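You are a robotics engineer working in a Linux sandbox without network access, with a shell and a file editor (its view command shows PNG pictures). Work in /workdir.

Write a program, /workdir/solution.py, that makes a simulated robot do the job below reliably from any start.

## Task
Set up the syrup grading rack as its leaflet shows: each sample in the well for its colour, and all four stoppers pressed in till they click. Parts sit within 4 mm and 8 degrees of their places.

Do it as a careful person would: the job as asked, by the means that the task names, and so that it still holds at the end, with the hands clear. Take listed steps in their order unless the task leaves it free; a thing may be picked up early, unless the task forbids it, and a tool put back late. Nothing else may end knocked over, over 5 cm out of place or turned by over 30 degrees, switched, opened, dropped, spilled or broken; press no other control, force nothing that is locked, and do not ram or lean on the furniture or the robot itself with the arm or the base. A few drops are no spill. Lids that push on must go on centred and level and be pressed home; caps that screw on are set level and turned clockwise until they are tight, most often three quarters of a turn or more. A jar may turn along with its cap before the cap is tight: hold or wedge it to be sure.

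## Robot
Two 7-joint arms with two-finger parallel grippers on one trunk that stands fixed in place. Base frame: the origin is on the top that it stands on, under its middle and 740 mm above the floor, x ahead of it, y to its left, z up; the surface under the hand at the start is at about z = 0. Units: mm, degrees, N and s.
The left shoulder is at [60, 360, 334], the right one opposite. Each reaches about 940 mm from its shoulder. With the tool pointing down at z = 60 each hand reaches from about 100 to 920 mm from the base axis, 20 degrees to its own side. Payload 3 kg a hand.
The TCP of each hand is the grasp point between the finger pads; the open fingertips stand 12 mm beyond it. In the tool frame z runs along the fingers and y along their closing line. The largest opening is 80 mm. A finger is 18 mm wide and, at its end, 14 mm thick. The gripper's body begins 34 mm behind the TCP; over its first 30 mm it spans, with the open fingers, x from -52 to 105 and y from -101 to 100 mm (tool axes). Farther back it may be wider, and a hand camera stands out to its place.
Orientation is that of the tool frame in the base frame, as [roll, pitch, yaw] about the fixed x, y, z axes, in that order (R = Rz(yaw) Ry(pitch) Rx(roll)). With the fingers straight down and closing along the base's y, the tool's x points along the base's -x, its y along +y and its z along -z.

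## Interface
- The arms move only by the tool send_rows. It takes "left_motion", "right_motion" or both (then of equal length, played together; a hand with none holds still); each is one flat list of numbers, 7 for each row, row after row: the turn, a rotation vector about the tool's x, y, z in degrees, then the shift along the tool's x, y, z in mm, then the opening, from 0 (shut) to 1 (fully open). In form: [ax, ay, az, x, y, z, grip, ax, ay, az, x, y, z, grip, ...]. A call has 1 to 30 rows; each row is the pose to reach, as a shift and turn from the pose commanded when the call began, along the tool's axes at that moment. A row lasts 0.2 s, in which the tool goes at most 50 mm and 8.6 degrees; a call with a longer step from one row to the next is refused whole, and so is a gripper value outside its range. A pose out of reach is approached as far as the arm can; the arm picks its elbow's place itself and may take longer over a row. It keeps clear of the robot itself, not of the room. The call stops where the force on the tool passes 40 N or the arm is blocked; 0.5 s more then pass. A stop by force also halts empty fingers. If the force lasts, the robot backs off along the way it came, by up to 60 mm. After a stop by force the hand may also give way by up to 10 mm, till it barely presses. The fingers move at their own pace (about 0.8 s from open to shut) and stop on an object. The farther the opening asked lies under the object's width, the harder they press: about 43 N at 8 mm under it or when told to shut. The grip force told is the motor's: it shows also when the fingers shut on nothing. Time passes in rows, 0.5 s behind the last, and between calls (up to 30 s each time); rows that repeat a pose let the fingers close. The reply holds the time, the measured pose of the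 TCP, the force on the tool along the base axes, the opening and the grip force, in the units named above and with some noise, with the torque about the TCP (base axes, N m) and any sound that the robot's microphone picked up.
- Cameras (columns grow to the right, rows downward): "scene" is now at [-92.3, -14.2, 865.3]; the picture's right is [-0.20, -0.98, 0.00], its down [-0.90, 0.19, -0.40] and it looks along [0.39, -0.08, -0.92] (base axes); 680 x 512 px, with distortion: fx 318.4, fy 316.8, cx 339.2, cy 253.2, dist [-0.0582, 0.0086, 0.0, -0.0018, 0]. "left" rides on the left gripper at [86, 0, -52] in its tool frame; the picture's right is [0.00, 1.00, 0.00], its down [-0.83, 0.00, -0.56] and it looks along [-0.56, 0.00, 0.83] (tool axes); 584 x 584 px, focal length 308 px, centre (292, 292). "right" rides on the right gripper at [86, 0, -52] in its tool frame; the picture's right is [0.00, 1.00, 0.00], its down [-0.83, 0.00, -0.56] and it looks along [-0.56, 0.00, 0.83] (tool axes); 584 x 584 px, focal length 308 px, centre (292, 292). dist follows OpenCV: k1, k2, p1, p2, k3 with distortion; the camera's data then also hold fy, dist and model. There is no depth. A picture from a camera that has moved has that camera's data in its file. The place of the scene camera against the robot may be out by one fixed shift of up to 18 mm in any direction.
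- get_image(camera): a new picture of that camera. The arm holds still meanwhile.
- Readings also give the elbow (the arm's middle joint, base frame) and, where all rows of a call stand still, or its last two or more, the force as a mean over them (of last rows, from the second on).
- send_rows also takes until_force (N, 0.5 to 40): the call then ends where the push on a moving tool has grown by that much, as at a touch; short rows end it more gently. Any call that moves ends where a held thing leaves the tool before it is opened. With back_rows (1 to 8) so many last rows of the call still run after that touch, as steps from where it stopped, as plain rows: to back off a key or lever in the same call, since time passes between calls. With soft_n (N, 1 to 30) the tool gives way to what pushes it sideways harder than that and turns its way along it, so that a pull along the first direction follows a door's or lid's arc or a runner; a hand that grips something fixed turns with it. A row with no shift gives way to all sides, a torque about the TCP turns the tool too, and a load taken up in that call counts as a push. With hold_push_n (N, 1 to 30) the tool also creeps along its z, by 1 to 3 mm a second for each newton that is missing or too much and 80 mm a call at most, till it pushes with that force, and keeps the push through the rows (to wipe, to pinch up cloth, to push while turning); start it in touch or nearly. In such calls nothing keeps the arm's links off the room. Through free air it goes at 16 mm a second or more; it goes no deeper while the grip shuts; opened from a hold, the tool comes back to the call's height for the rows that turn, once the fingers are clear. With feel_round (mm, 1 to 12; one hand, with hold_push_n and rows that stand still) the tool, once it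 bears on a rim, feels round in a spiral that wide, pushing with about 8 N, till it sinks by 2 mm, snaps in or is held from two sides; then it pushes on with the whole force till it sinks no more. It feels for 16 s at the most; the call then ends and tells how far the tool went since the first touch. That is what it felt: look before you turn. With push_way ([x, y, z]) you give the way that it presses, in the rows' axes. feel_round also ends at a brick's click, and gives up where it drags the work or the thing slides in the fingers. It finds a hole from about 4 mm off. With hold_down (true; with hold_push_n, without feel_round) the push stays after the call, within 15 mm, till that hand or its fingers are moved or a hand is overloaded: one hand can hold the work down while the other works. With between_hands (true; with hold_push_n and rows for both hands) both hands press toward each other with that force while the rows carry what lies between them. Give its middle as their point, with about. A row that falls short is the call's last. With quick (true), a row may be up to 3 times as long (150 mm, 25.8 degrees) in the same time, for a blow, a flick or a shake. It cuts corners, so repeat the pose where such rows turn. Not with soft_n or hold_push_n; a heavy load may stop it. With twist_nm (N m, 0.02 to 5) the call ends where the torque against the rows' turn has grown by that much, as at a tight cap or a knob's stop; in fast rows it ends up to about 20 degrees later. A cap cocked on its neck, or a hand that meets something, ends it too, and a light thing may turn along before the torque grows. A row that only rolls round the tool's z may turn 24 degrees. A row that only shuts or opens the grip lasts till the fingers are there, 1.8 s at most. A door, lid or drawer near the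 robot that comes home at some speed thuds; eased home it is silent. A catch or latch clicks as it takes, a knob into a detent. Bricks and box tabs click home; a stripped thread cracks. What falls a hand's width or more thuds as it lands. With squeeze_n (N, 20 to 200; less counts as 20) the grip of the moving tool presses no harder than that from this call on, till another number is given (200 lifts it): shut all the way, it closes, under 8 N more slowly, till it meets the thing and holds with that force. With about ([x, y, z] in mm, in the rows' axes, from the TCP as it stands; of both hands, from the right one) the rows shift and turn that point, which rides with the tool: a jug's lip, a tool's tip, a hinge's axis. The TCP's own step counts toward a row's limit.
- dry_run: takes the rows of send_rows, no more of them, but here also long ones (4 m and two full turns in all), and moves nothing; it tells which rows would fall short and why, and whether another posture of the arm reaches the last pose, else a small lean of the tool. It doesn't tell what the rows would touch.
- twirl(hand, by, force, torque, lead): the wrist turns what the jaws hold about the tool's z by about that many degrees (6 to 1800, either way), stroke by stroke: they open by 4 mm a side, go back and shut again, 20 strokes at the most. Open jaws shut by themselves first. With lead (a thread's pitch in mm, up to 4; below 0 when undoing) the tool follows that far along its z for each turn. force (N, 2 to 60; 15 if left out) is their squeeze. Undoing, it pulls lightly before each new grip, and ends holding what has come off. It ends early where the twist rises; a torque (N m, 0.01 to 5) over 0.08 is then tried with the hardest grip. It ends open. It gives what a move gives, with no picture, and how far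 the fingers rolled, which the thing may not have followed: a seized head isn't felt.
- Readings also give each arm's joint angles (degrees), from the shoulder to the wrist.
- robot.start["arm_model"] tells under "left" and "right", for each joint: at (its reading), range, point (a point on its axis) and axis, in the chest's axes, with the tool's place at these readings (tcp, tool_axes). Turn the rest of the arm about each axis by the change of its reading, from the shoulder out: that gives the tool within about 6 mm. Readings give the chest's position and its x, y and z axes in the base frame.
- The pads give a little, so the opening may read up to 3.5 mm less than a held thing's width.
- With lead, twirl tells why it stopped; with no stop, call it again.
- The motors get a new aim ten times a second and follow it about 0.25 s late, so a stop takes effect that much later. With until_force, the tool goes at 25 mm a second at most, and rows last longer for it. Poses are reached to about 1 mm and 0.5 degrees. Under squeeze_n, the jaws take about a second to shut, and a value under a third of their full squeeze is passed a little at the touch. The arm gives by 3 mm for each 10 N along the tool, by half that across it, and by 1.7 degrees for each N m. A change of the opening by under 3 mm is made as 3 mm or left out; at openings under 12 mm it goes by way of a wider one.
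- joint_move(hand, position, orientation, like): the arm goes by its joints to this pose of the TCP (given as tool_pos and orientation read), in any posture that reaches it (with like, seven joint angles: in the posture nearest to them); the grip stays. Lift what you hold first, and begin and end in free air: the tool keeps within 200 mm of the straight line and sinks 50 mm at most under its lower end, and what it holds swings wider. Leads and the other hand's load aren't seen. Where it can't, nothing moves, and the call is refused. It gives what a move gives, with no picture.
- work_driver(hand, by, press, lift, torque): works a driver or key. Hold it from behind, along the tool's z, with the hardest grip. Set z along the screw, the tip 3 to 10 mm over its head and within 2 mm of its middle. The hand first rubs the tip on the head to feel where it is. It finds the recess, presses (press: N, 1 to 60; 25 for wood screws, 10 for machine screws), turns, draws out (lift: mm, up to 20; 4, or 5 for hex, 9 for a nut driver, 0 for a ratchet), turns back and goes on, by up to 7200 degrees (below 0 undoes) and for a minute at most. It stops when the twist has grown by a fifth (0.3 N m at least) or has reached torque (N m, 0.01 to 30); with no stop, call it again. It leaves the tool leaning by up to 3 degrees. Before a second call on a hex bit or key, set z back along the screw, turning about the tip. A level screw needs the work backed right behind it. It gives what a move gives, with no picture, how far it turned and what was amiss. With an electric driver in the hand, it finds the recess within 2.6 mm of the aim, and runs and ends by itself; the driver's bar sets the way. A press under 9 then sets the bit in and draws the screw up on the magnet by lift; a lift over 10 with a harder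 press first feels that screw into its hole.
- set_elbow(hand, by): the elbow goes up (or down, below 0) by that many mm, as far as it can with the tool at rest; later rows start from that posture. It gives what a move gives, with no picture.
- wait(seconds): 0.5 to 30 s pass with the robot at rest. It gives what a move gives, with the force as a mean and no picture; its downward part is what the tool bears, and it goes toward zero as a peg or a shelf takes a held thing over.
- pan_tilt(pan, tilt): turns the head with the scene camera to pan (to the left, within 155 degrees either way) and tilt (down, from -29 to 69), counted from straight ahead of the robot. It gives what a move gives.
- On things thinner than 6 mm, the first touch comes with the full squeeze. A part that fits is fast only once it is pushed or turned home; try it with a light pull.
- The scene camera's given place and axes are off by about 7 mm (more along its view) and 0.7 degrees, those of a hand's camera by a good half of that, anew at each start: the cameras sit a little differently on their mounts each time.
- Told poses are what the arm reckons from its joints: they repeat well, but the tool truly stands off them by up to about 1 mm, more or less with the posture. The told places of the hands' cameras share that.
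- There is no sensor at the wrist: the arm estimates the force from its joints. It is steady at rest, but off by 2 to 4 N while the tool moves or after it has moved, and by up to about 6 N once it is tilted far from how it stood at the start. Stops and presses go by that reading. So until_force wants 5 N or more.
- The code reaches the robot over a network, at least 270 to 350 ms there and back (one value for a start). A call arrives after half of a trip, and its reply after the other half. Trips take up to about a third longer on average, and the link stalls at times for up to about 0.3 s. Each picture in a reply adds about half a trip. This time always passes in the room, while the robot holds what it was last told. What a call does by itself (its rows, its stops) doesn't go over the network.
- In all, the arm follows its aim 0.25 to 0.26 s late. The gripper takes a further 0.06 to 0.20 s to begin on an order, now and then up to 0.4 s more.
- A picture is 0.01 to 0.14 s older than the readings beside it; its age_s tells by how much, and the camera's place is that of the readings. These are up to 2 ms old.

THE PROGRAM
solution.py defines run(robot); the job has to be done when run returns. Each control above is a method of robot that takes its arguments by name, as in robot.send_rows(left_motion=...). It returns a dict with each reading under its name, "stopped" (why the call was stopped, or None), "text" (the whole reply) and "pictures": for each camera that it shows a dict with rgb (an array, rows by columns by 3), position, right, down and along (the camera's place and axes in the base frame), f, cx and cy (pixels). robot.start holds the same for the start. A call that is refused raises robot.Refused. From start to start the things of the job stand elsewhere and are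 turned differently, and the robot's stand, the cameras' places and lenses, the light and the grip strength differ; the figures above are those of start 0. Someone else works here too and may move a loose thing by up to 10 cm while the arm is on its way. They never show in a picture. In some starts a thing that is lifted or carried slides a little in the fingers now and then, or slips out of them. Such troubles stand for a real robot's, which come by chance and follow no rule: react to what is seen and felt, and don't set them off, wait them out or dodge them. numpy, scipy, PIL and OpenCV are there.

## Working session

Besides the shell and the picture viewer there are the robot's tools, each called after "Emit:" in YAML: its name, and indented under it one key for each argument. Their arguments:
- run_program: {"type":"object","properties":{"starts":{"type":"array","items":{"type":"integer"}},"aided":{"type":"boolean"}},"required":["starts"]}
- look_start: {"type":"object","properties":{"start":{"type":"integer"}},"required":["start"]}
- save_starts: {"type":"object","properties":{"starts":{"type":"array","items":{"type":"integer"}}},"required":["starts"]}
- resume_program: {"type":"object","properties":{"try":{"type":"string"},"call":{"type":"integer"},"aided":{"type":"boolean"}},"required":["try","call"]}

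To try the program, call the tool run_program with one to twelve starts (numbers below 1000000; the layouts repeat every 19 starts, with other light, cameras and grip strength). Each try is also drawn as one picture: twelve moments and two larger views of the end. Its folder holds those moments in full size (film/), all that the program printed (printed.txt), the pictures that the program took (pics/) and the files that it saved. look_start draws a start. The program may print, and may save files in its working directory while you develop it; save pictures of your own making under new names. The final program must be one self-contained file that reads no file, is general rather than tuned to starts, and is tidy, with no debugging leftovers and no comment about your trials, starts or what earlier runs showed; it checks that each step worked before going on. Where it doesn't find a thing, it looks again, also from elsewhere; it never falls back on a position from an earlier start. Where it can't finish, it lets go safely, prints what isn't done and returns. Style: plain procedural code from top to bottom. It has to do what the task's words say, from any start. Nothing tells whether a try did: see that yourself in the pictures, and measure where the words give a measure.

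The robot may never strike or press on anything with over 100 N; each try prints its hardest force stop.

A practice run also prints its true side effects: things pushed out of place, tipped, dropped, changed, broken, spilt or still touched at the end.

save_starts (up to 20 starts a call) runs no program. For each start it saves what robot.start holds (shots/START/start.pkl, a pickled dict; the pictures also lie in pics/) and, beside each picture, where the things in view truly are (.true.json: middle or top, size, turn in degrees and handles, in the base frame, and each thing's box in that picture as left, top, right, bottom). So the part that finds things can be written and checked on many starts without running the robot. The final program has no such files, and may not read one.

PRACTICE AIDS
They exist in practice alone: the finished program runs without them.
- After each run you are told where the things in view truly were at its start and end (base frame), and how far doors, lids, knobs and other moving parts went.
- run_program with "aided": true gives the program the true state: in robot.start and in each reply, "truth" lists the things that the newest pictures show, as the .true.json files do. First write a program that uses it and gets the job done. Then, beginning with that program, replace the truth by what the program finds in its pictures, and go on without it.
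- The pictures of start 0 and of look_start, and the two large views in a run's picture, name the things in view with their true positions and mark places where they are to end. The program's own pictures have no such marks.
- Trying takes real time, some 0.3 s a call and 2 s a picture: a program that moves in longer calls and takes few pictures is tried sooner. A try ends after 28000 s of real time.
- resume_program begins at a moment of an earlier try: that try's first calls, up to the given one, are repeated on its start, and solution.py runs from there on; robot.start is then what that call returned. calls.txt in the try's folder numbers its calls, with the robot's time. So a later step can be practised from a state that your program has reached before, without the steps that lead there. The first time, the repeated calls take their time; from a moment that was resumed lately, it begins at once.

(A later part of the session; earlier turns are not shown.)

View /workdir/pics/m0.png

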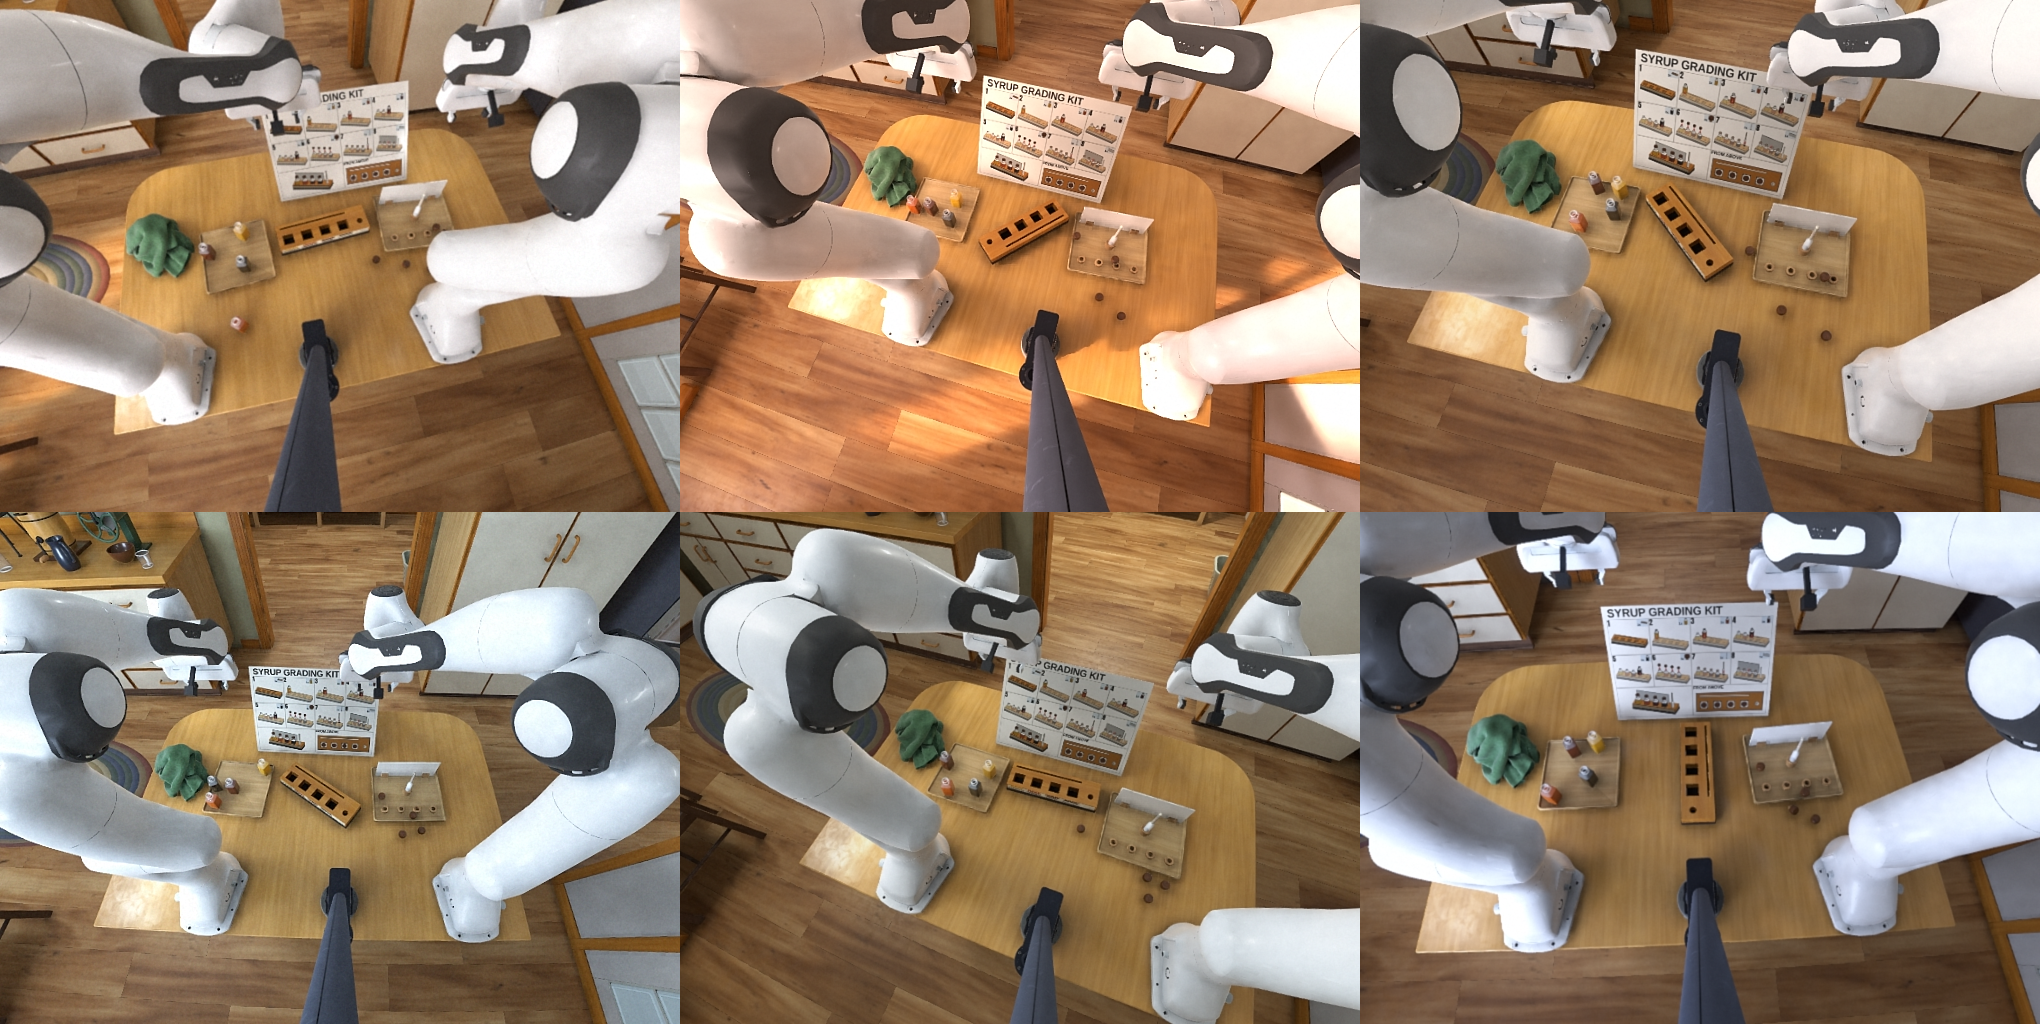

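View /workdir/pics/m2.png

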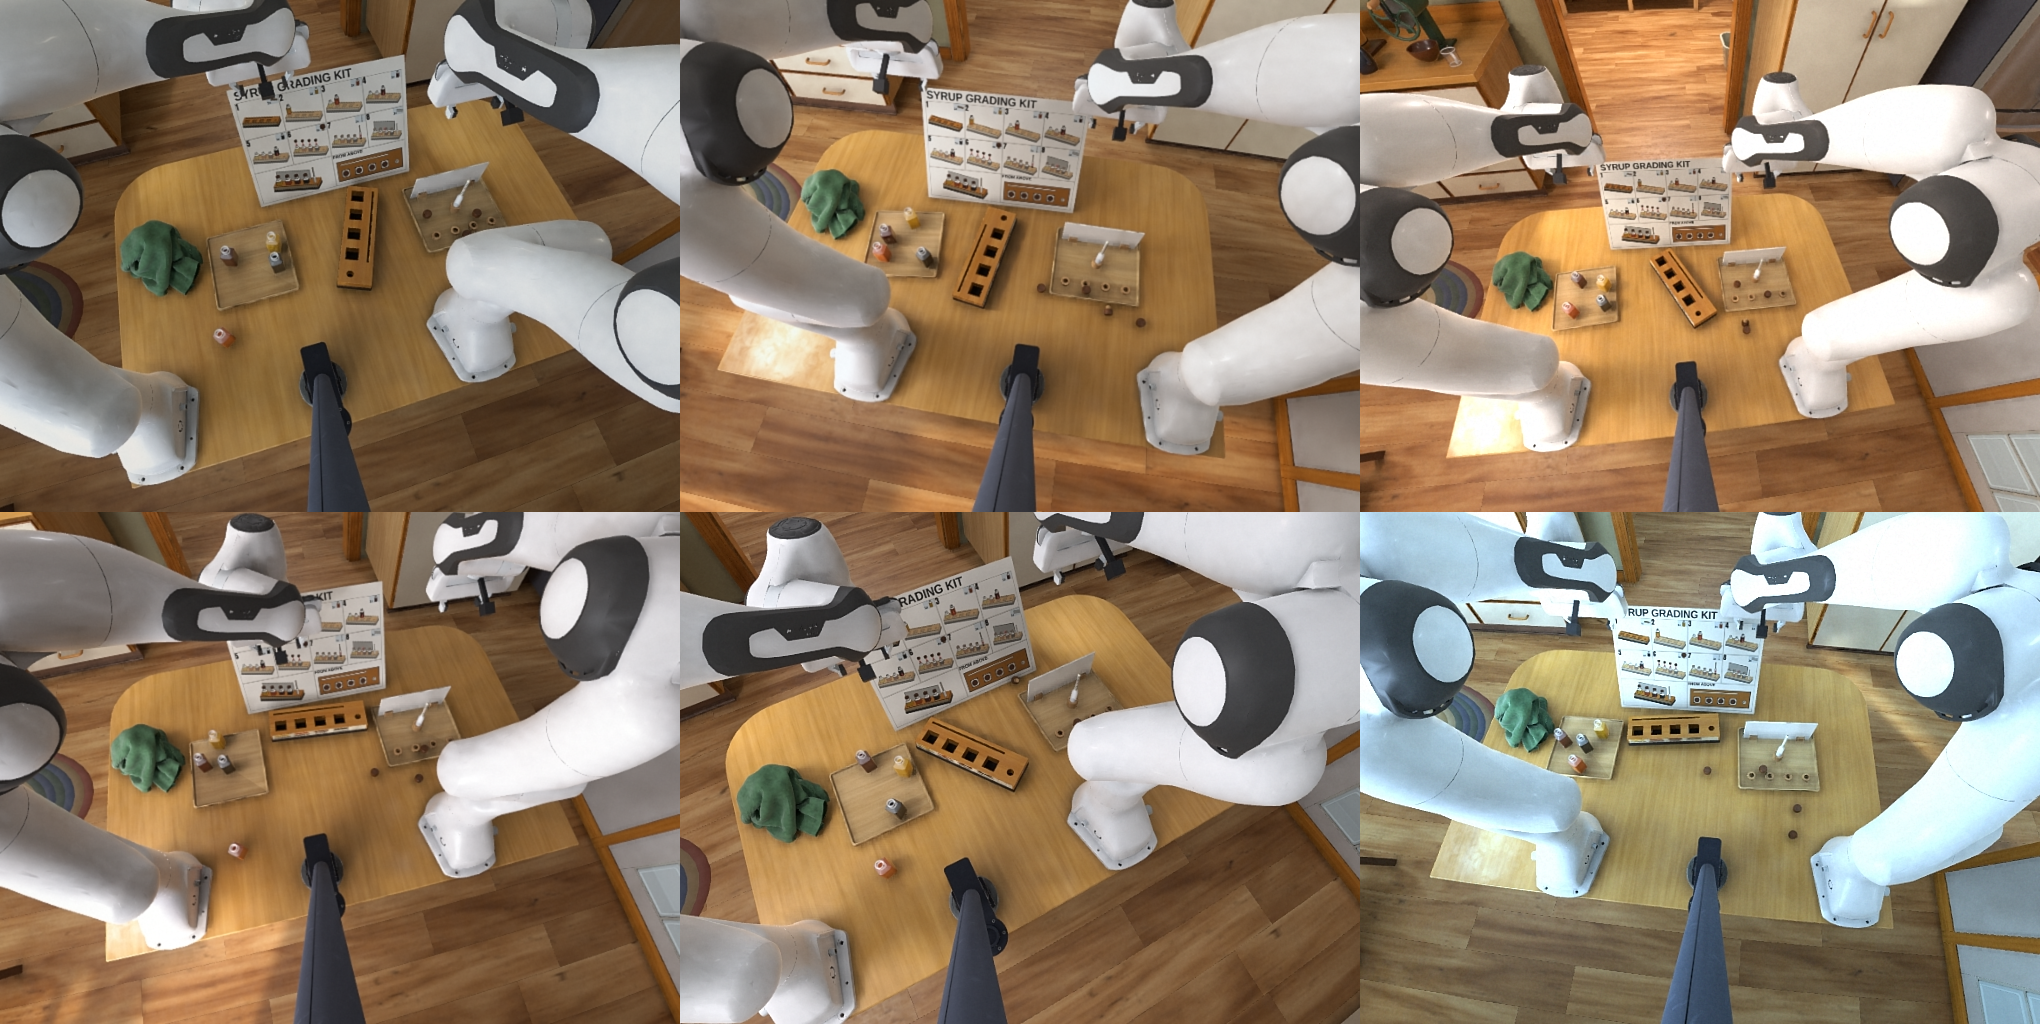

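```bash
cd /workdir; cat > solution.py <<'E'
import numpy as np, json, pickle
from scipy.spatial.transform import Rotation as Rot
from PIL import Image

def pose(r, hand):
    return np.array(r[hand+'_tool_pos'],float), Rot.from_euler('xyz', r[hand+'_orientation'], degrees=True).as_matrix()

def down(yaw, tilt=0):
    return (Rot.from_euler('z',yaw,degrees=True)*Rot.from_euler('y',180+tilt,degrees=True)).as_matrix()

S={}
def go(robot,hand,p,R,grip=1.0):
    p0,R0=pose(S['r'],hand)
    rv=Rot.from_matrix(R0.T@R).as_rotvec(degrees=True); d=R0.T@(np.array(p,float)-p0)
    n=int(max(1,np.ceil(np.linalg.norm(rv)/7),np.ceil(np.linalg.norm(d)/40)))
    rows=[]
    for i in range(1,n+1): rows+= list(rv*i/n)+list(d*i/n)+[grip]
    S['r']=robot.send_rows(**{hand+'_motion':[float(x) for x in rows]})
    print(S['r']['text'])

def run(robot):
    S['r']=robot.start
    print(json.dumps(robot.start.get('truth')))
    def snap(h):
        r=robot.get_image(camera=h)
        print(r['text'][:200], r.keys())
    go(robot,'left',[380,-50,330],down(180,0))
    snap('left')
    go(robot,'left',[400,-100,250],down(180,0))
    snap('left')
    go(robot,'left',[380,-100,200],down(0,0)@np.eye(3)) if False else None
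E
python3 - <<'E'
from scipy.spatial.transform import Rotation as Rot
import numpy as np
print(Rot.from_euler('xyz',[180,0,180],degrees=True).as_matrix().round(2))
print((Rot.from_euler('z',0,degrees=True)*Rot.from_euler('y',180,degrees=True)).as_matrix().round(2))
E
```

```text
[[-1.  0.  0.]
 [ 0.  1.  0.]
 [ 0.  0. -1.]]
[[-1.  0.  0.]
 [ 0.  1.  0.]
 [-0.  0. -1.]]
```

```bash
cd /workdir; cat > solution.py <<'E'
import numpy as np, json, pickle
from scipy.spatial.transform import Rotation as Rot
from PIL import Image

def pose(r, hand):
    return np.array(r[hand+'_tool_pos'],float), Rot.from_euler('xyz', r[hand+'_orientation'], degrees=True).as_matrix()

def down(yaw, tilt=0):
    return (Rot.from_euler('z',yaw,degrees=True)*Rot.from_euler('y',180+tilt,degrees=True)).as_matrix()

S={}
def go(robot,hand,p,R,grip=1.0):
    p0,R0=pose(S['r'],hand)
    rv=Rot.from_matrix(R0.T@R).as_rotvec(degrees=True); d=R0.T@(np.array(p,float)-p0)
    n=int(max(1,np.ceil(np.linalg.norm(rv)/7),np.ceil(np.linalg.norm(d)/40)))
    rows=[]
    for i in range(1,n+1): rows+= list(rv*i/n)+list(d*i/n)+[grip]
    S['r']=robot.send_rows(**{hand+'_motion':[float(x) for x in rows]})
    print(hand,p,S['r'][hand+'_tool_pos'],S['r'][hand+'_orientation'],S['r'][hand+'_joint angles'],S['r']['stopped'],list(S['r']['pictures']))

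def run(robot):
    S['r']=robot.start
    print(json.dumps(robot.start.get('truth')))
    def snap(h):
        r=robot.get_image(camera=h)
        print(r['text'][:200], r.keys())
    go(robot,'right',[400,-250,330],down(0,0))
    print(S['r']['text'])
    go(robot,'left',[400,400,330],down(0,0))
    go(robot,'right',[380,130,260],down(0,-20))
    snap('right')
    go(robot,'right',[470,40,220],down(0,-25))
    snap('right')
    go(robot,'right',[470,220,220],down(0,-25))
    snap('right')
    go(robot,'right',[430,40,130],down(0,-25))
    snap('right')
    go(robot,'right',[430,220,130],down(0,-25))
    snap('right')
    go(robot,'right',[330,140,170],down(0,0))
    snap('right')
    go(robot,'right',[280,140,130],down(0,0))
    snap('right')
    go(robot,'right',[250,-100,200],down(0,0))
    snap('right')
    go(robot,'right',[209,-187,80],down(0,0))
    snap('right')
    go(robot,'right',[188,-267,50],down(0,0))
    snap('right')
    go(robot,'right',[250,-200,200],down(0,0))
    snap('right')
    go(robot,'left',[300,350,160],down(0,0))
    snap('left')
    go(robot,'left',[200,350,130],down(0,-20))
    snap('left')
E
```

```text
(no output)
```

Emit:
run_program:
  starts: [13]
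  aided: true

```text
start 13: the program ran to its end; ended at 36 s after 28 calls; force stops 0; side effects: none; picture: runs/002_start13/film.png
truly, at the start (base frame, mm): grading rack middle [307.0, 142.0, 20.0], turned -9.0 degrees; golden syrup sample middle [376.0, 361.0, 43.0], turned 127.0 degrees; amber syrup sample middle [264.0, 410.0, 43.0], turned -90.0 degrees; dark syrup sample middle [318.0, 411.0, 43.0], turned 23.0 degrees; very dark syrup sample middle [269.0, 296.0, 43.0], turned 60.0 degrees; hydrometer middle [333.0, -150.0, 72.0], turned -90.0 degrees; backing plate middle [396.0, -150.0, 51.0], turned -90.0 degrees; stopper middle [239.0, -13.0, 12.0], turned 155.0 degrees; stopper middle [188.0, -267.0, 12.0], turned 101.0 degrees; stopper middle [250.0, -126.0, 18.0], turned 39.0 degrees; stopper middle [209.0, -187.0, 11.0], turned 92.0 degrees; syrup grading leaflet middle [575.0, 140.0, 133.0], turned -88.0 degrees; stopper tray middle [330.0, -150.0, 15.0], turned -90.0 degrees; green t-shirt middle [409.0, 612.0, 32.0], its own corners (two of the hem, then the upper outer ends) [[405.0, 691.0, 1.0], [413.0, 619.0, 1.0], [311.0, 563.0, 1.0], [486.0, 667.0, 1.0]], the middle of its top edge [387.0, 528.0, 5.0], 21% lying open; sample tray middle [314.0, 371.0, 6.0], turned -83.0 degrees
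truly, at the end (base frame, mm): grading rack middle [307.0, 142.0, 20.0], turned -9.0 degrees; golden syrup sample middle [376.0, 361.0, 43.0], turned 127.0 degrees; amber syrup sample middle [264.0, 410.0, 43.0], turned -90.0 degrees; dark syrup sample middle [318.0, 411.0, 43.0], turned 23.0 degrees; very dark syrup sample middle [269.0, 296.0, 43.0], turned 60.0 degrees; hydrometer middle [333.0, -150.0, 72.0], turned -90.0 degrees; backing plate middle [396.0, -150.0, 51.0], turned -90.0 degrees; stopper middle [239.0, -13.0, 12.0], turned 155.0 degrees; stopper middle [188.0, -267.0, 12.0], turned 101.0 degrees; stopper middle [250.0, -126.0, 18.0], turned 39.0 degrees; stopper middle [209.0, -187.0, 11.0], turned 92.0 degrees; sample tray middle [314.0, 371.0, 6.0], turned -83.0 degrees; stopper tray middle [330.0, -150.0, 15.0], turned -90.0 degrees; green t-shirt middle [409.0, 612.0, 32.0], its own corners (two of the hem, then the upper outer ends) [[405.0, 691.0, 1.0], [413.0, 619.0, 1.0], [311.0, 563.0, 1.0], [486.0, 667.0, 1.0]], the middle of its top edge [387.0, 528.0, 5.0], 21% lying open; syrup grading leaflet middle [575.0, 140.0, 133.0], turned -88.0 degrees
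.3, 329.7] [180.0, 0.1, -180.0] [-4.0, -37.4, -2.6, 154.0, -1.7, 63.2, -5.2] None []
right [380, 130, 260] [379.1, 130.7, 260.4] [-179.8, 20.0, 179.9] [24.3, 9.2, 36.9, 122.7, -33.6, 44.9, 83.6] None []
taken dict_keys(['stopped', 'text', 'taken', 'truth', 'pictures'])
right [470, 40, 220] [470.5, 39.3, 219.8] [179.6, 24.8, -179.9] [17.3, 8.9, 28.5, 130.8, -45.0, 30.5, 81.9] None []
taken dict_keys(['stopped', 'text', 'taken', 'truth', 'pictures'])
right [470, 220, 220] [469.9, 220.3, 220.0] [-179.6, 25.0, 180.0] [34.7, 33.0, 28.2, 96.0, -49.1, 51.1, 88.4] None []
taken dict_keys(['stopped', 'text', 'taken', 'truth', 'pictures'])
right [430, 40, 130] [430.8, 39.9, 129.2] [179.7, 25.2, -180.0] [26.6, 17.5, 20.2, 133.0, -65.1, 25.7, 103.7] None []
taken dict_keys(['stopped', 'text', 'taken', 'truth', 'pictures'])
right [430, 220, 130] [430.3, 220.4, 129.5] [-179.9, 24.9, 180.0] [38.3, 38.3, 25.4, 100.8, -57.1, 44.5, 99.6] None []
taken dict_keys(['stopped', 'text', 'taken', 'truth', 'pictures'])
right [330, 140, 170] [329.9, 140.1, 169.2] [179.8, 0.6, -179.7] [17.9, 22.6, 44.6, 122.6, -23.9, 43.0, 77.8] None []
taken dict_keys(['stopped', 'text', 'taken', 'truth', 'pictures'])
right [280, 140, 130] [279.6, 139.4, 130.1] [-179.9, -0.4, 179.7] [21.2, 25.2, 44.3, 126.9, -28.1, 38.2, 85.8] None []
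taken dict_keys(['stopped', 'text', 'taken', 'truth', 'pictures'])
right [250, -100, 200] [250.3, -99.0, 200.5] [179.8, -0.1, 179.9] [19.2, -33.7, 40.8, 166.6, 31.4, 44.6, 31.5] None []
taken dict_keys(['stopped', 'text', 'taken', 'truth', 'pictures'])
right [209, -187, 80] [223.0, -159.3, 118.5] [-179.7, -0.2, -179.7] [-5.5, -84.8, 90.9, 173.7, 90.1, 85.0, 0.5] None []
taken dict_keys(['stopped', 'text', 'taken', 'truth', 'pictures'])
right [188, -267, 50] [222.9, -160.9, 116.6] [-179.7, -0.2, -179.7] [-5.5, -84.6, 91.3, 173.9, 90.5, 84.7, 0.3] None []
taken dict_keys(['stopped', 'text', 'taken', 'truth', 'pictures'])
right [250, -200, 200] [250.3, -199.7, 200.8] [180.0, 0.0, 179.8] [-16.6, -95.5, 70.9, 173.2, 71.6, 97.6, -10.0] None []
taken dict_keys(['stopped', 'text', 'taken', 'truth', 'pictures'])
left [300, 350, 160] [321.1, 361.3, 195.3] [179.9, 0.1, -180.0] [-46.8, -66.5, 61.3, 173.8, 59.1, 69.4, -40.9] None []
taken dict_keys(['stopped', 'text', 'taken', 'truth', 'pictures'])
left [200, 350, 130] [321.4, 361.3, 195.5] [180.0, 0.0, -180.0] [-46.9, -66.4, 61.2, 173.7, 59.0, 69.5, -41.0] None []
taken dict_keys(['stopped', 'text', 'taken', 'truth', 'pictures'])
```

```bash
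cd /workdir; ls runs/002_start13 runs/002_start13/*/; head -c 5000 runs/002_start13/printed.txt; head -20 runs/002_start13/calls.txt | cut -c1-200
```

```text
runs/002_start13:
calls.txt
film
film.png
pics
printed.txt
solution.py

runs/002_start13/film/:
00_0s.png
01_7s.png
02_7s.png
03_14s.png
04_14s.png
05_20s.png
06_20s.png
07_26s.png
08_26s.png
09_33s.png
10_33s.png
11_36s.png

runs/002_start13/pics/:
000_left.json
000_left.png
000_right.json
000_right.png
000_scene.json
000_scene.png
005_right.json
005_right.png
007_right.json
007_right.png
009_right.json
009_right.png
012_right.json
012_right.png
014_right.json
014_right.png
016_right.json
016_right.png
019_right.json
019_right.png
021_right.json
021_right.png
024_right.json
024_right.png
026_right.json
026_right.png
028_right.json
028_right.png
031_left.json
031_left.png
033_left.json
033_left.png
[{"name": "grading rack", "centre": [307.0, 142.0, 20.0], "size": [274.0, 84.0, 40.0], "yaw": -9.0, "tilt": 0, "foot_top_z": [0.0, 40.0]}, {"name": "golden syrup sample", "centre": [376.0, 361.0, 43.0], "size": [30.0, 30.0, 73.0], "yaw": 127.0, "tilt": 0, "foot_top_z": [6.0, 79.0]}, {"name": "amber syrup sample", "centre": [264.0, 410.0, 43.0], "size": [30.0, 30.0, 73.0], "yaw": -90.0, "tilt": 0, "foot_top_z": [6.0, 79.0]}, {"name": "dark syrup sample", "centre": [318.0, 411.0, 43.0], "size": [30.0, 30.0, 73.0], "yaw": 23.0, "tilt": 0, "foot_top_z": [6.0, 79.0]}, {"name": "very dark syrup sample", "centre": [269.0, 296.0, 43.0], "size": [30.0, 30.0, 73.0], "yaw": 60.0, "tilt": 0, "foot_top_z": [6.0, 79.0]}, {"name": "hydrometer", "centre": [333.0, -150.0, 72.0], "size": [16.0, 16.0, 131.0], "yaw": -90.0, "tilt": 0, "foot_top_z": [6.0, 137.0]}, {"name": "backing plate", "centre": [396.0, -150.0, 51.0], "size": [200.0, 4.0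, 90.0], "yaw": -90.0, "tilt": 2, "foot_top_z": [6.0, 96.0]}, {"name": "stopper", "centre": [239.0, -13.0, 12.0], "size": [23.0, 23.0, 23.0], "yaw": 155.0, "tilt": 0, "foot_top_z": [0.0, 23.0]}, {"name": "stopper", "centre": [188.0, -267.0, 12.0], "size": [23.0, 23.0, 23.0], "yaw": 101.0, "tilt": 0, "foot_top_z": [0.0, 23.0]}, {"name": "stopper", "centre": [250.0, -126.0, 18.0], "size": [23.0, 23.0, 23.0], "yaw": 39.0, "tilt": 0, "foot_top_z": [6.0, 29.0]}, {"name": "stopper", "centre": [209.0, -187.0, 11.0], "size": [23.0, 23.0, 23.0], "yaw": 92.0, "tilt": 90, "foot_top_z": [-2.0, 25.0]}, {"name": "syrup grading leaflet", "centre": [575.0, 140.0, 133.0], "size": [420.0, 193.0, 265.0], "yaw": -88.0, "tilt": 0, "foot_top_z": [0.0, 265.0]}, {"name": "stopper tray", "centre": [330.0, -150.0, 15.0], "size": [230.0, 200.0, 30.0], "yaw": -90.0, "tilt": 0, "foot_top_z": [0.0, 30.0]}, {"name": "green t-shirt", "centre": [409.0, 612.0, 32.0], "corners": [[365.0, 513.0, 2.0], [509.0, 683.0, 4.0], [460.0, 713.0, 4.0], [292.0, 565.0, 8.0]], "top_z": 111.0, "own_corners": [[405.0, 691.0, 1.0], [413.0, 619.0, 1.0], [311.0, 563.0, 1.0], [486.0, 667.0, 1.0]], "lies_open": 0.21, "neck": [387.0, 528.0, 5.0]}, {"name": "sample tray", "centre": [314.0, 371.0, 6.0], "size": [200.0, 200.0, 12.0], "yaw": -83.0, "tilt": 0, "foot_top_z": [0.0, 12.0]}]
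right [400, -250, 330] [399.8, -249.7, 329.6] [179.9, 0.2, 179.9] [16.8, -34.3, 1.1, 151.9, 0.7, 62.2, 17.5] None []
time: 2.1
left_tool_pos: [581.8, 372.6, 306.4]
left_orientation: [180.0, 0.0, -180.0]
left_ft_force: [0.6, 0.2, -0.7]
left_moment: [-0.02, 0.09, 0.07]
left_grip_width: 79.9
left_grip_force: 0.1
left_joint angles: [-1.5, -2.8, 0.1, 125.8, 0.0, 57.0, -1.4]
left_elbow: [127.0, 361.9, 654.1]
right_tool_pos: [399.8, -249.7, 329.6]
right_orientation: [179.9, 0.2, 179.9]
right_ft_force: [0.2, -0.4, 1.4]
right_moment: [0.05, 0.13, -0.05]
right_grip_width: 79.9
right_grip_force: 0.1
right_joint angles: [16.8, -34.3, 1.1, 151.9, 0.7, 62.2, 17.5]
right_elbow: [-46.0, -390.0, 642.0]
right joints allow a turn about the tool's z of: [140.0, -280.0]
chest position: [-0.2, 0.0, 334.0]
chest axes: [[1.0, -0.0001, 0.0], [0.0001, 1.0, 0.0], [0.0, 0.0, 1.0]]
head pan, tilt: [9.5, 65.2]
left [400, 400, 330] [400.0, 400.3, 329.7] [180.0, 0.1, -180.0] [-4.0, -37.4, -2.6, 154.0, -1.7, 63.2, -5.2] None []
right [380, 130, 260] [379.1, 130.7, 260.4] [-179.8, 20.0, 179.9] [24.3, 9.2, 36.9, 122.7, -33.6, 44.9, 83.6] None []
taken dict_keys(['stopped', 'text', 'taken', 'truth', 'pictures'])
right [470, 40, 220] [470.5, 39.3, 219.8] [179.6, 24.8, -179.9] [17.3, 8.9, 28.5, 130.8, -45.0, 30.5, 81.9] None []
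taken dict_keys(['stopped', 'text', 'taken', 'truth', 'pictures'])
right [470, 220, 220] [469.9, 220.3, 220.0] [-179.6, 25.0, 180.0] [34.7, 33.0, 28.2, 96.0, -49.1, 51.1, 88.4] None []
taken dict_keys(['stopped', 'text', 'taken', 'truth', 'pictures'])
right [430, 40, 130] [430.8, 39.9, 129.2] [179.7, 25.2, -180.0] [26.6, 17.5, 20.2, 133.0, -65.1, 25.7, 103.7] None []
taken dict_keys(['stopped', 'text', 'taken', 'truth', 'pictures'])
right [430, 220, 130] [430.3, 220.4, 129.5] [-179.9, 24.9, 180.0] [38.3, 38.3, 25.4, 100.8, -57.1, 44.5, 99.6] None []
taken dict_keys(['stopped', 'text', 'taken', 'truth', 'pictures'])
right [330, 140, 170] [329.9, 140.1, 169.2] [179.8, 0.6, -179.7] [17.9, 22.6, 44.6, 122.6, -23.9, 43.0, 77.8] None []
taken dict_keys(['stopped', 'text', 'taken', 'truth', 'pictures'])
right [280, 140, 130] [279.6, 139.4, 130.1] [-179.9, -0.4, 179.7] [21.2, 25.2, 44.3, 126.9, -28.1, 38.2, 85.8] None []
taken dict_keys(['stopped', 'text', 'taken', 'truth', 'pictures'])
right [250, -100, 200] [250.3, -99.0, 200.5] [179.8, -0.1, 179.9] [19.2, -33.7, 40.8, 166.6, 31.4, 44.6, 31.5] None []
taken dict_keys(['stopped', 'text', 'taken', 'truth', 'pictures'])
right [209, -187, 80] [223.0, -159.3, 118.5] [-179.7, -0.2, -179.7] [-5.5, -84.8, 90.9, 173.7, 90.1, 85.0, 0.5] None []
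taken dict_keys(['stopped', 'text', 'taken', 'truth', 'pictures'])
right [188, -267, 50] [222.9, -160.9, 1 2.1 s send_rows
2 4.1 s send_rows
3 7.0 s send_rows
4 7.3 s get_image
5 9.1 s send_rows
6 9.4 s get_image
7 11.4 s send_rows
8 11.8 s get_image
9 14.0 s send_rows
10 14.3 s get_image
11 16.5 s send_rows
12 16.9 s get_image
13 18.6 s send_rows
14 19.0 s get_image
15 20.4 s send_rows
16 20.7 s get_image
17 23.1 s send_rows
18 23.4 s get_image
19 26.1 s send_rows
20 26.5 s get_image
```

View /workdir/runs/002_start13/film.png

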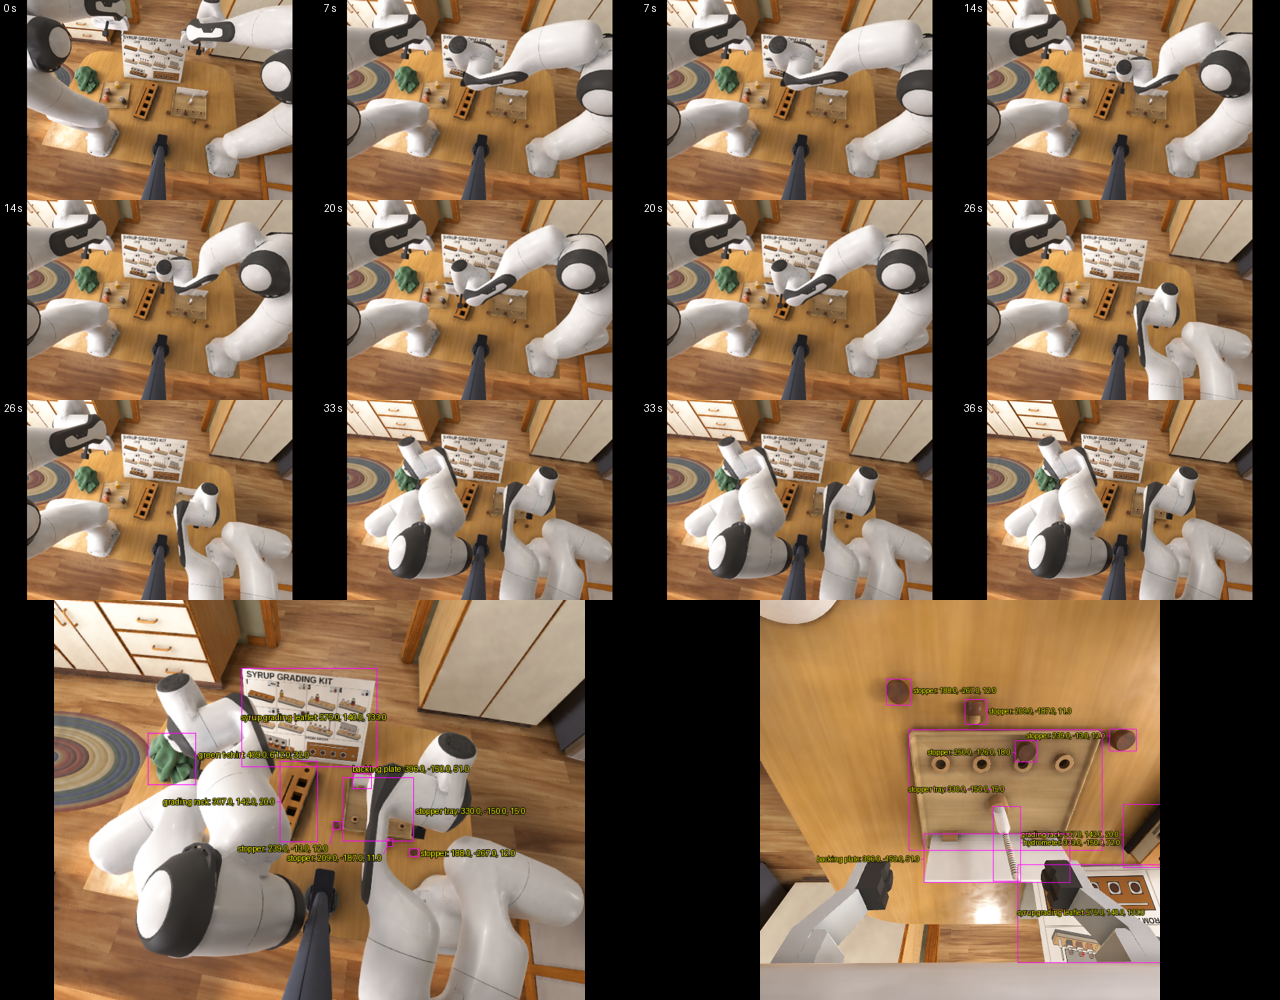

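```bash
cd /workdir; python3 - <<'E'
from PIL import Image
d='runs/002_start13/pics/'
W=Image.new('RGB',(1800,1800))
for i,n in enumerate(['007','009','012','014']):
    W.paste(Image.open(d+n+'_right.png').rotate(180).resize((900,900),Image.LANCZOS),((1-i%2)*900,(i//2)*900))
W.save('pics/a.png')
W=Image.new('RGB',(1752,1168))
for i,n in enumerate(['016_right','019_right','021_right','024_right','028_right','031_left']):
    W.paste(Image.open(d+n+'.png').rotate(180),((i%3)*584,(i//3)*584))
W.save('pics/b.png')
E
```

```text
(no output)
```

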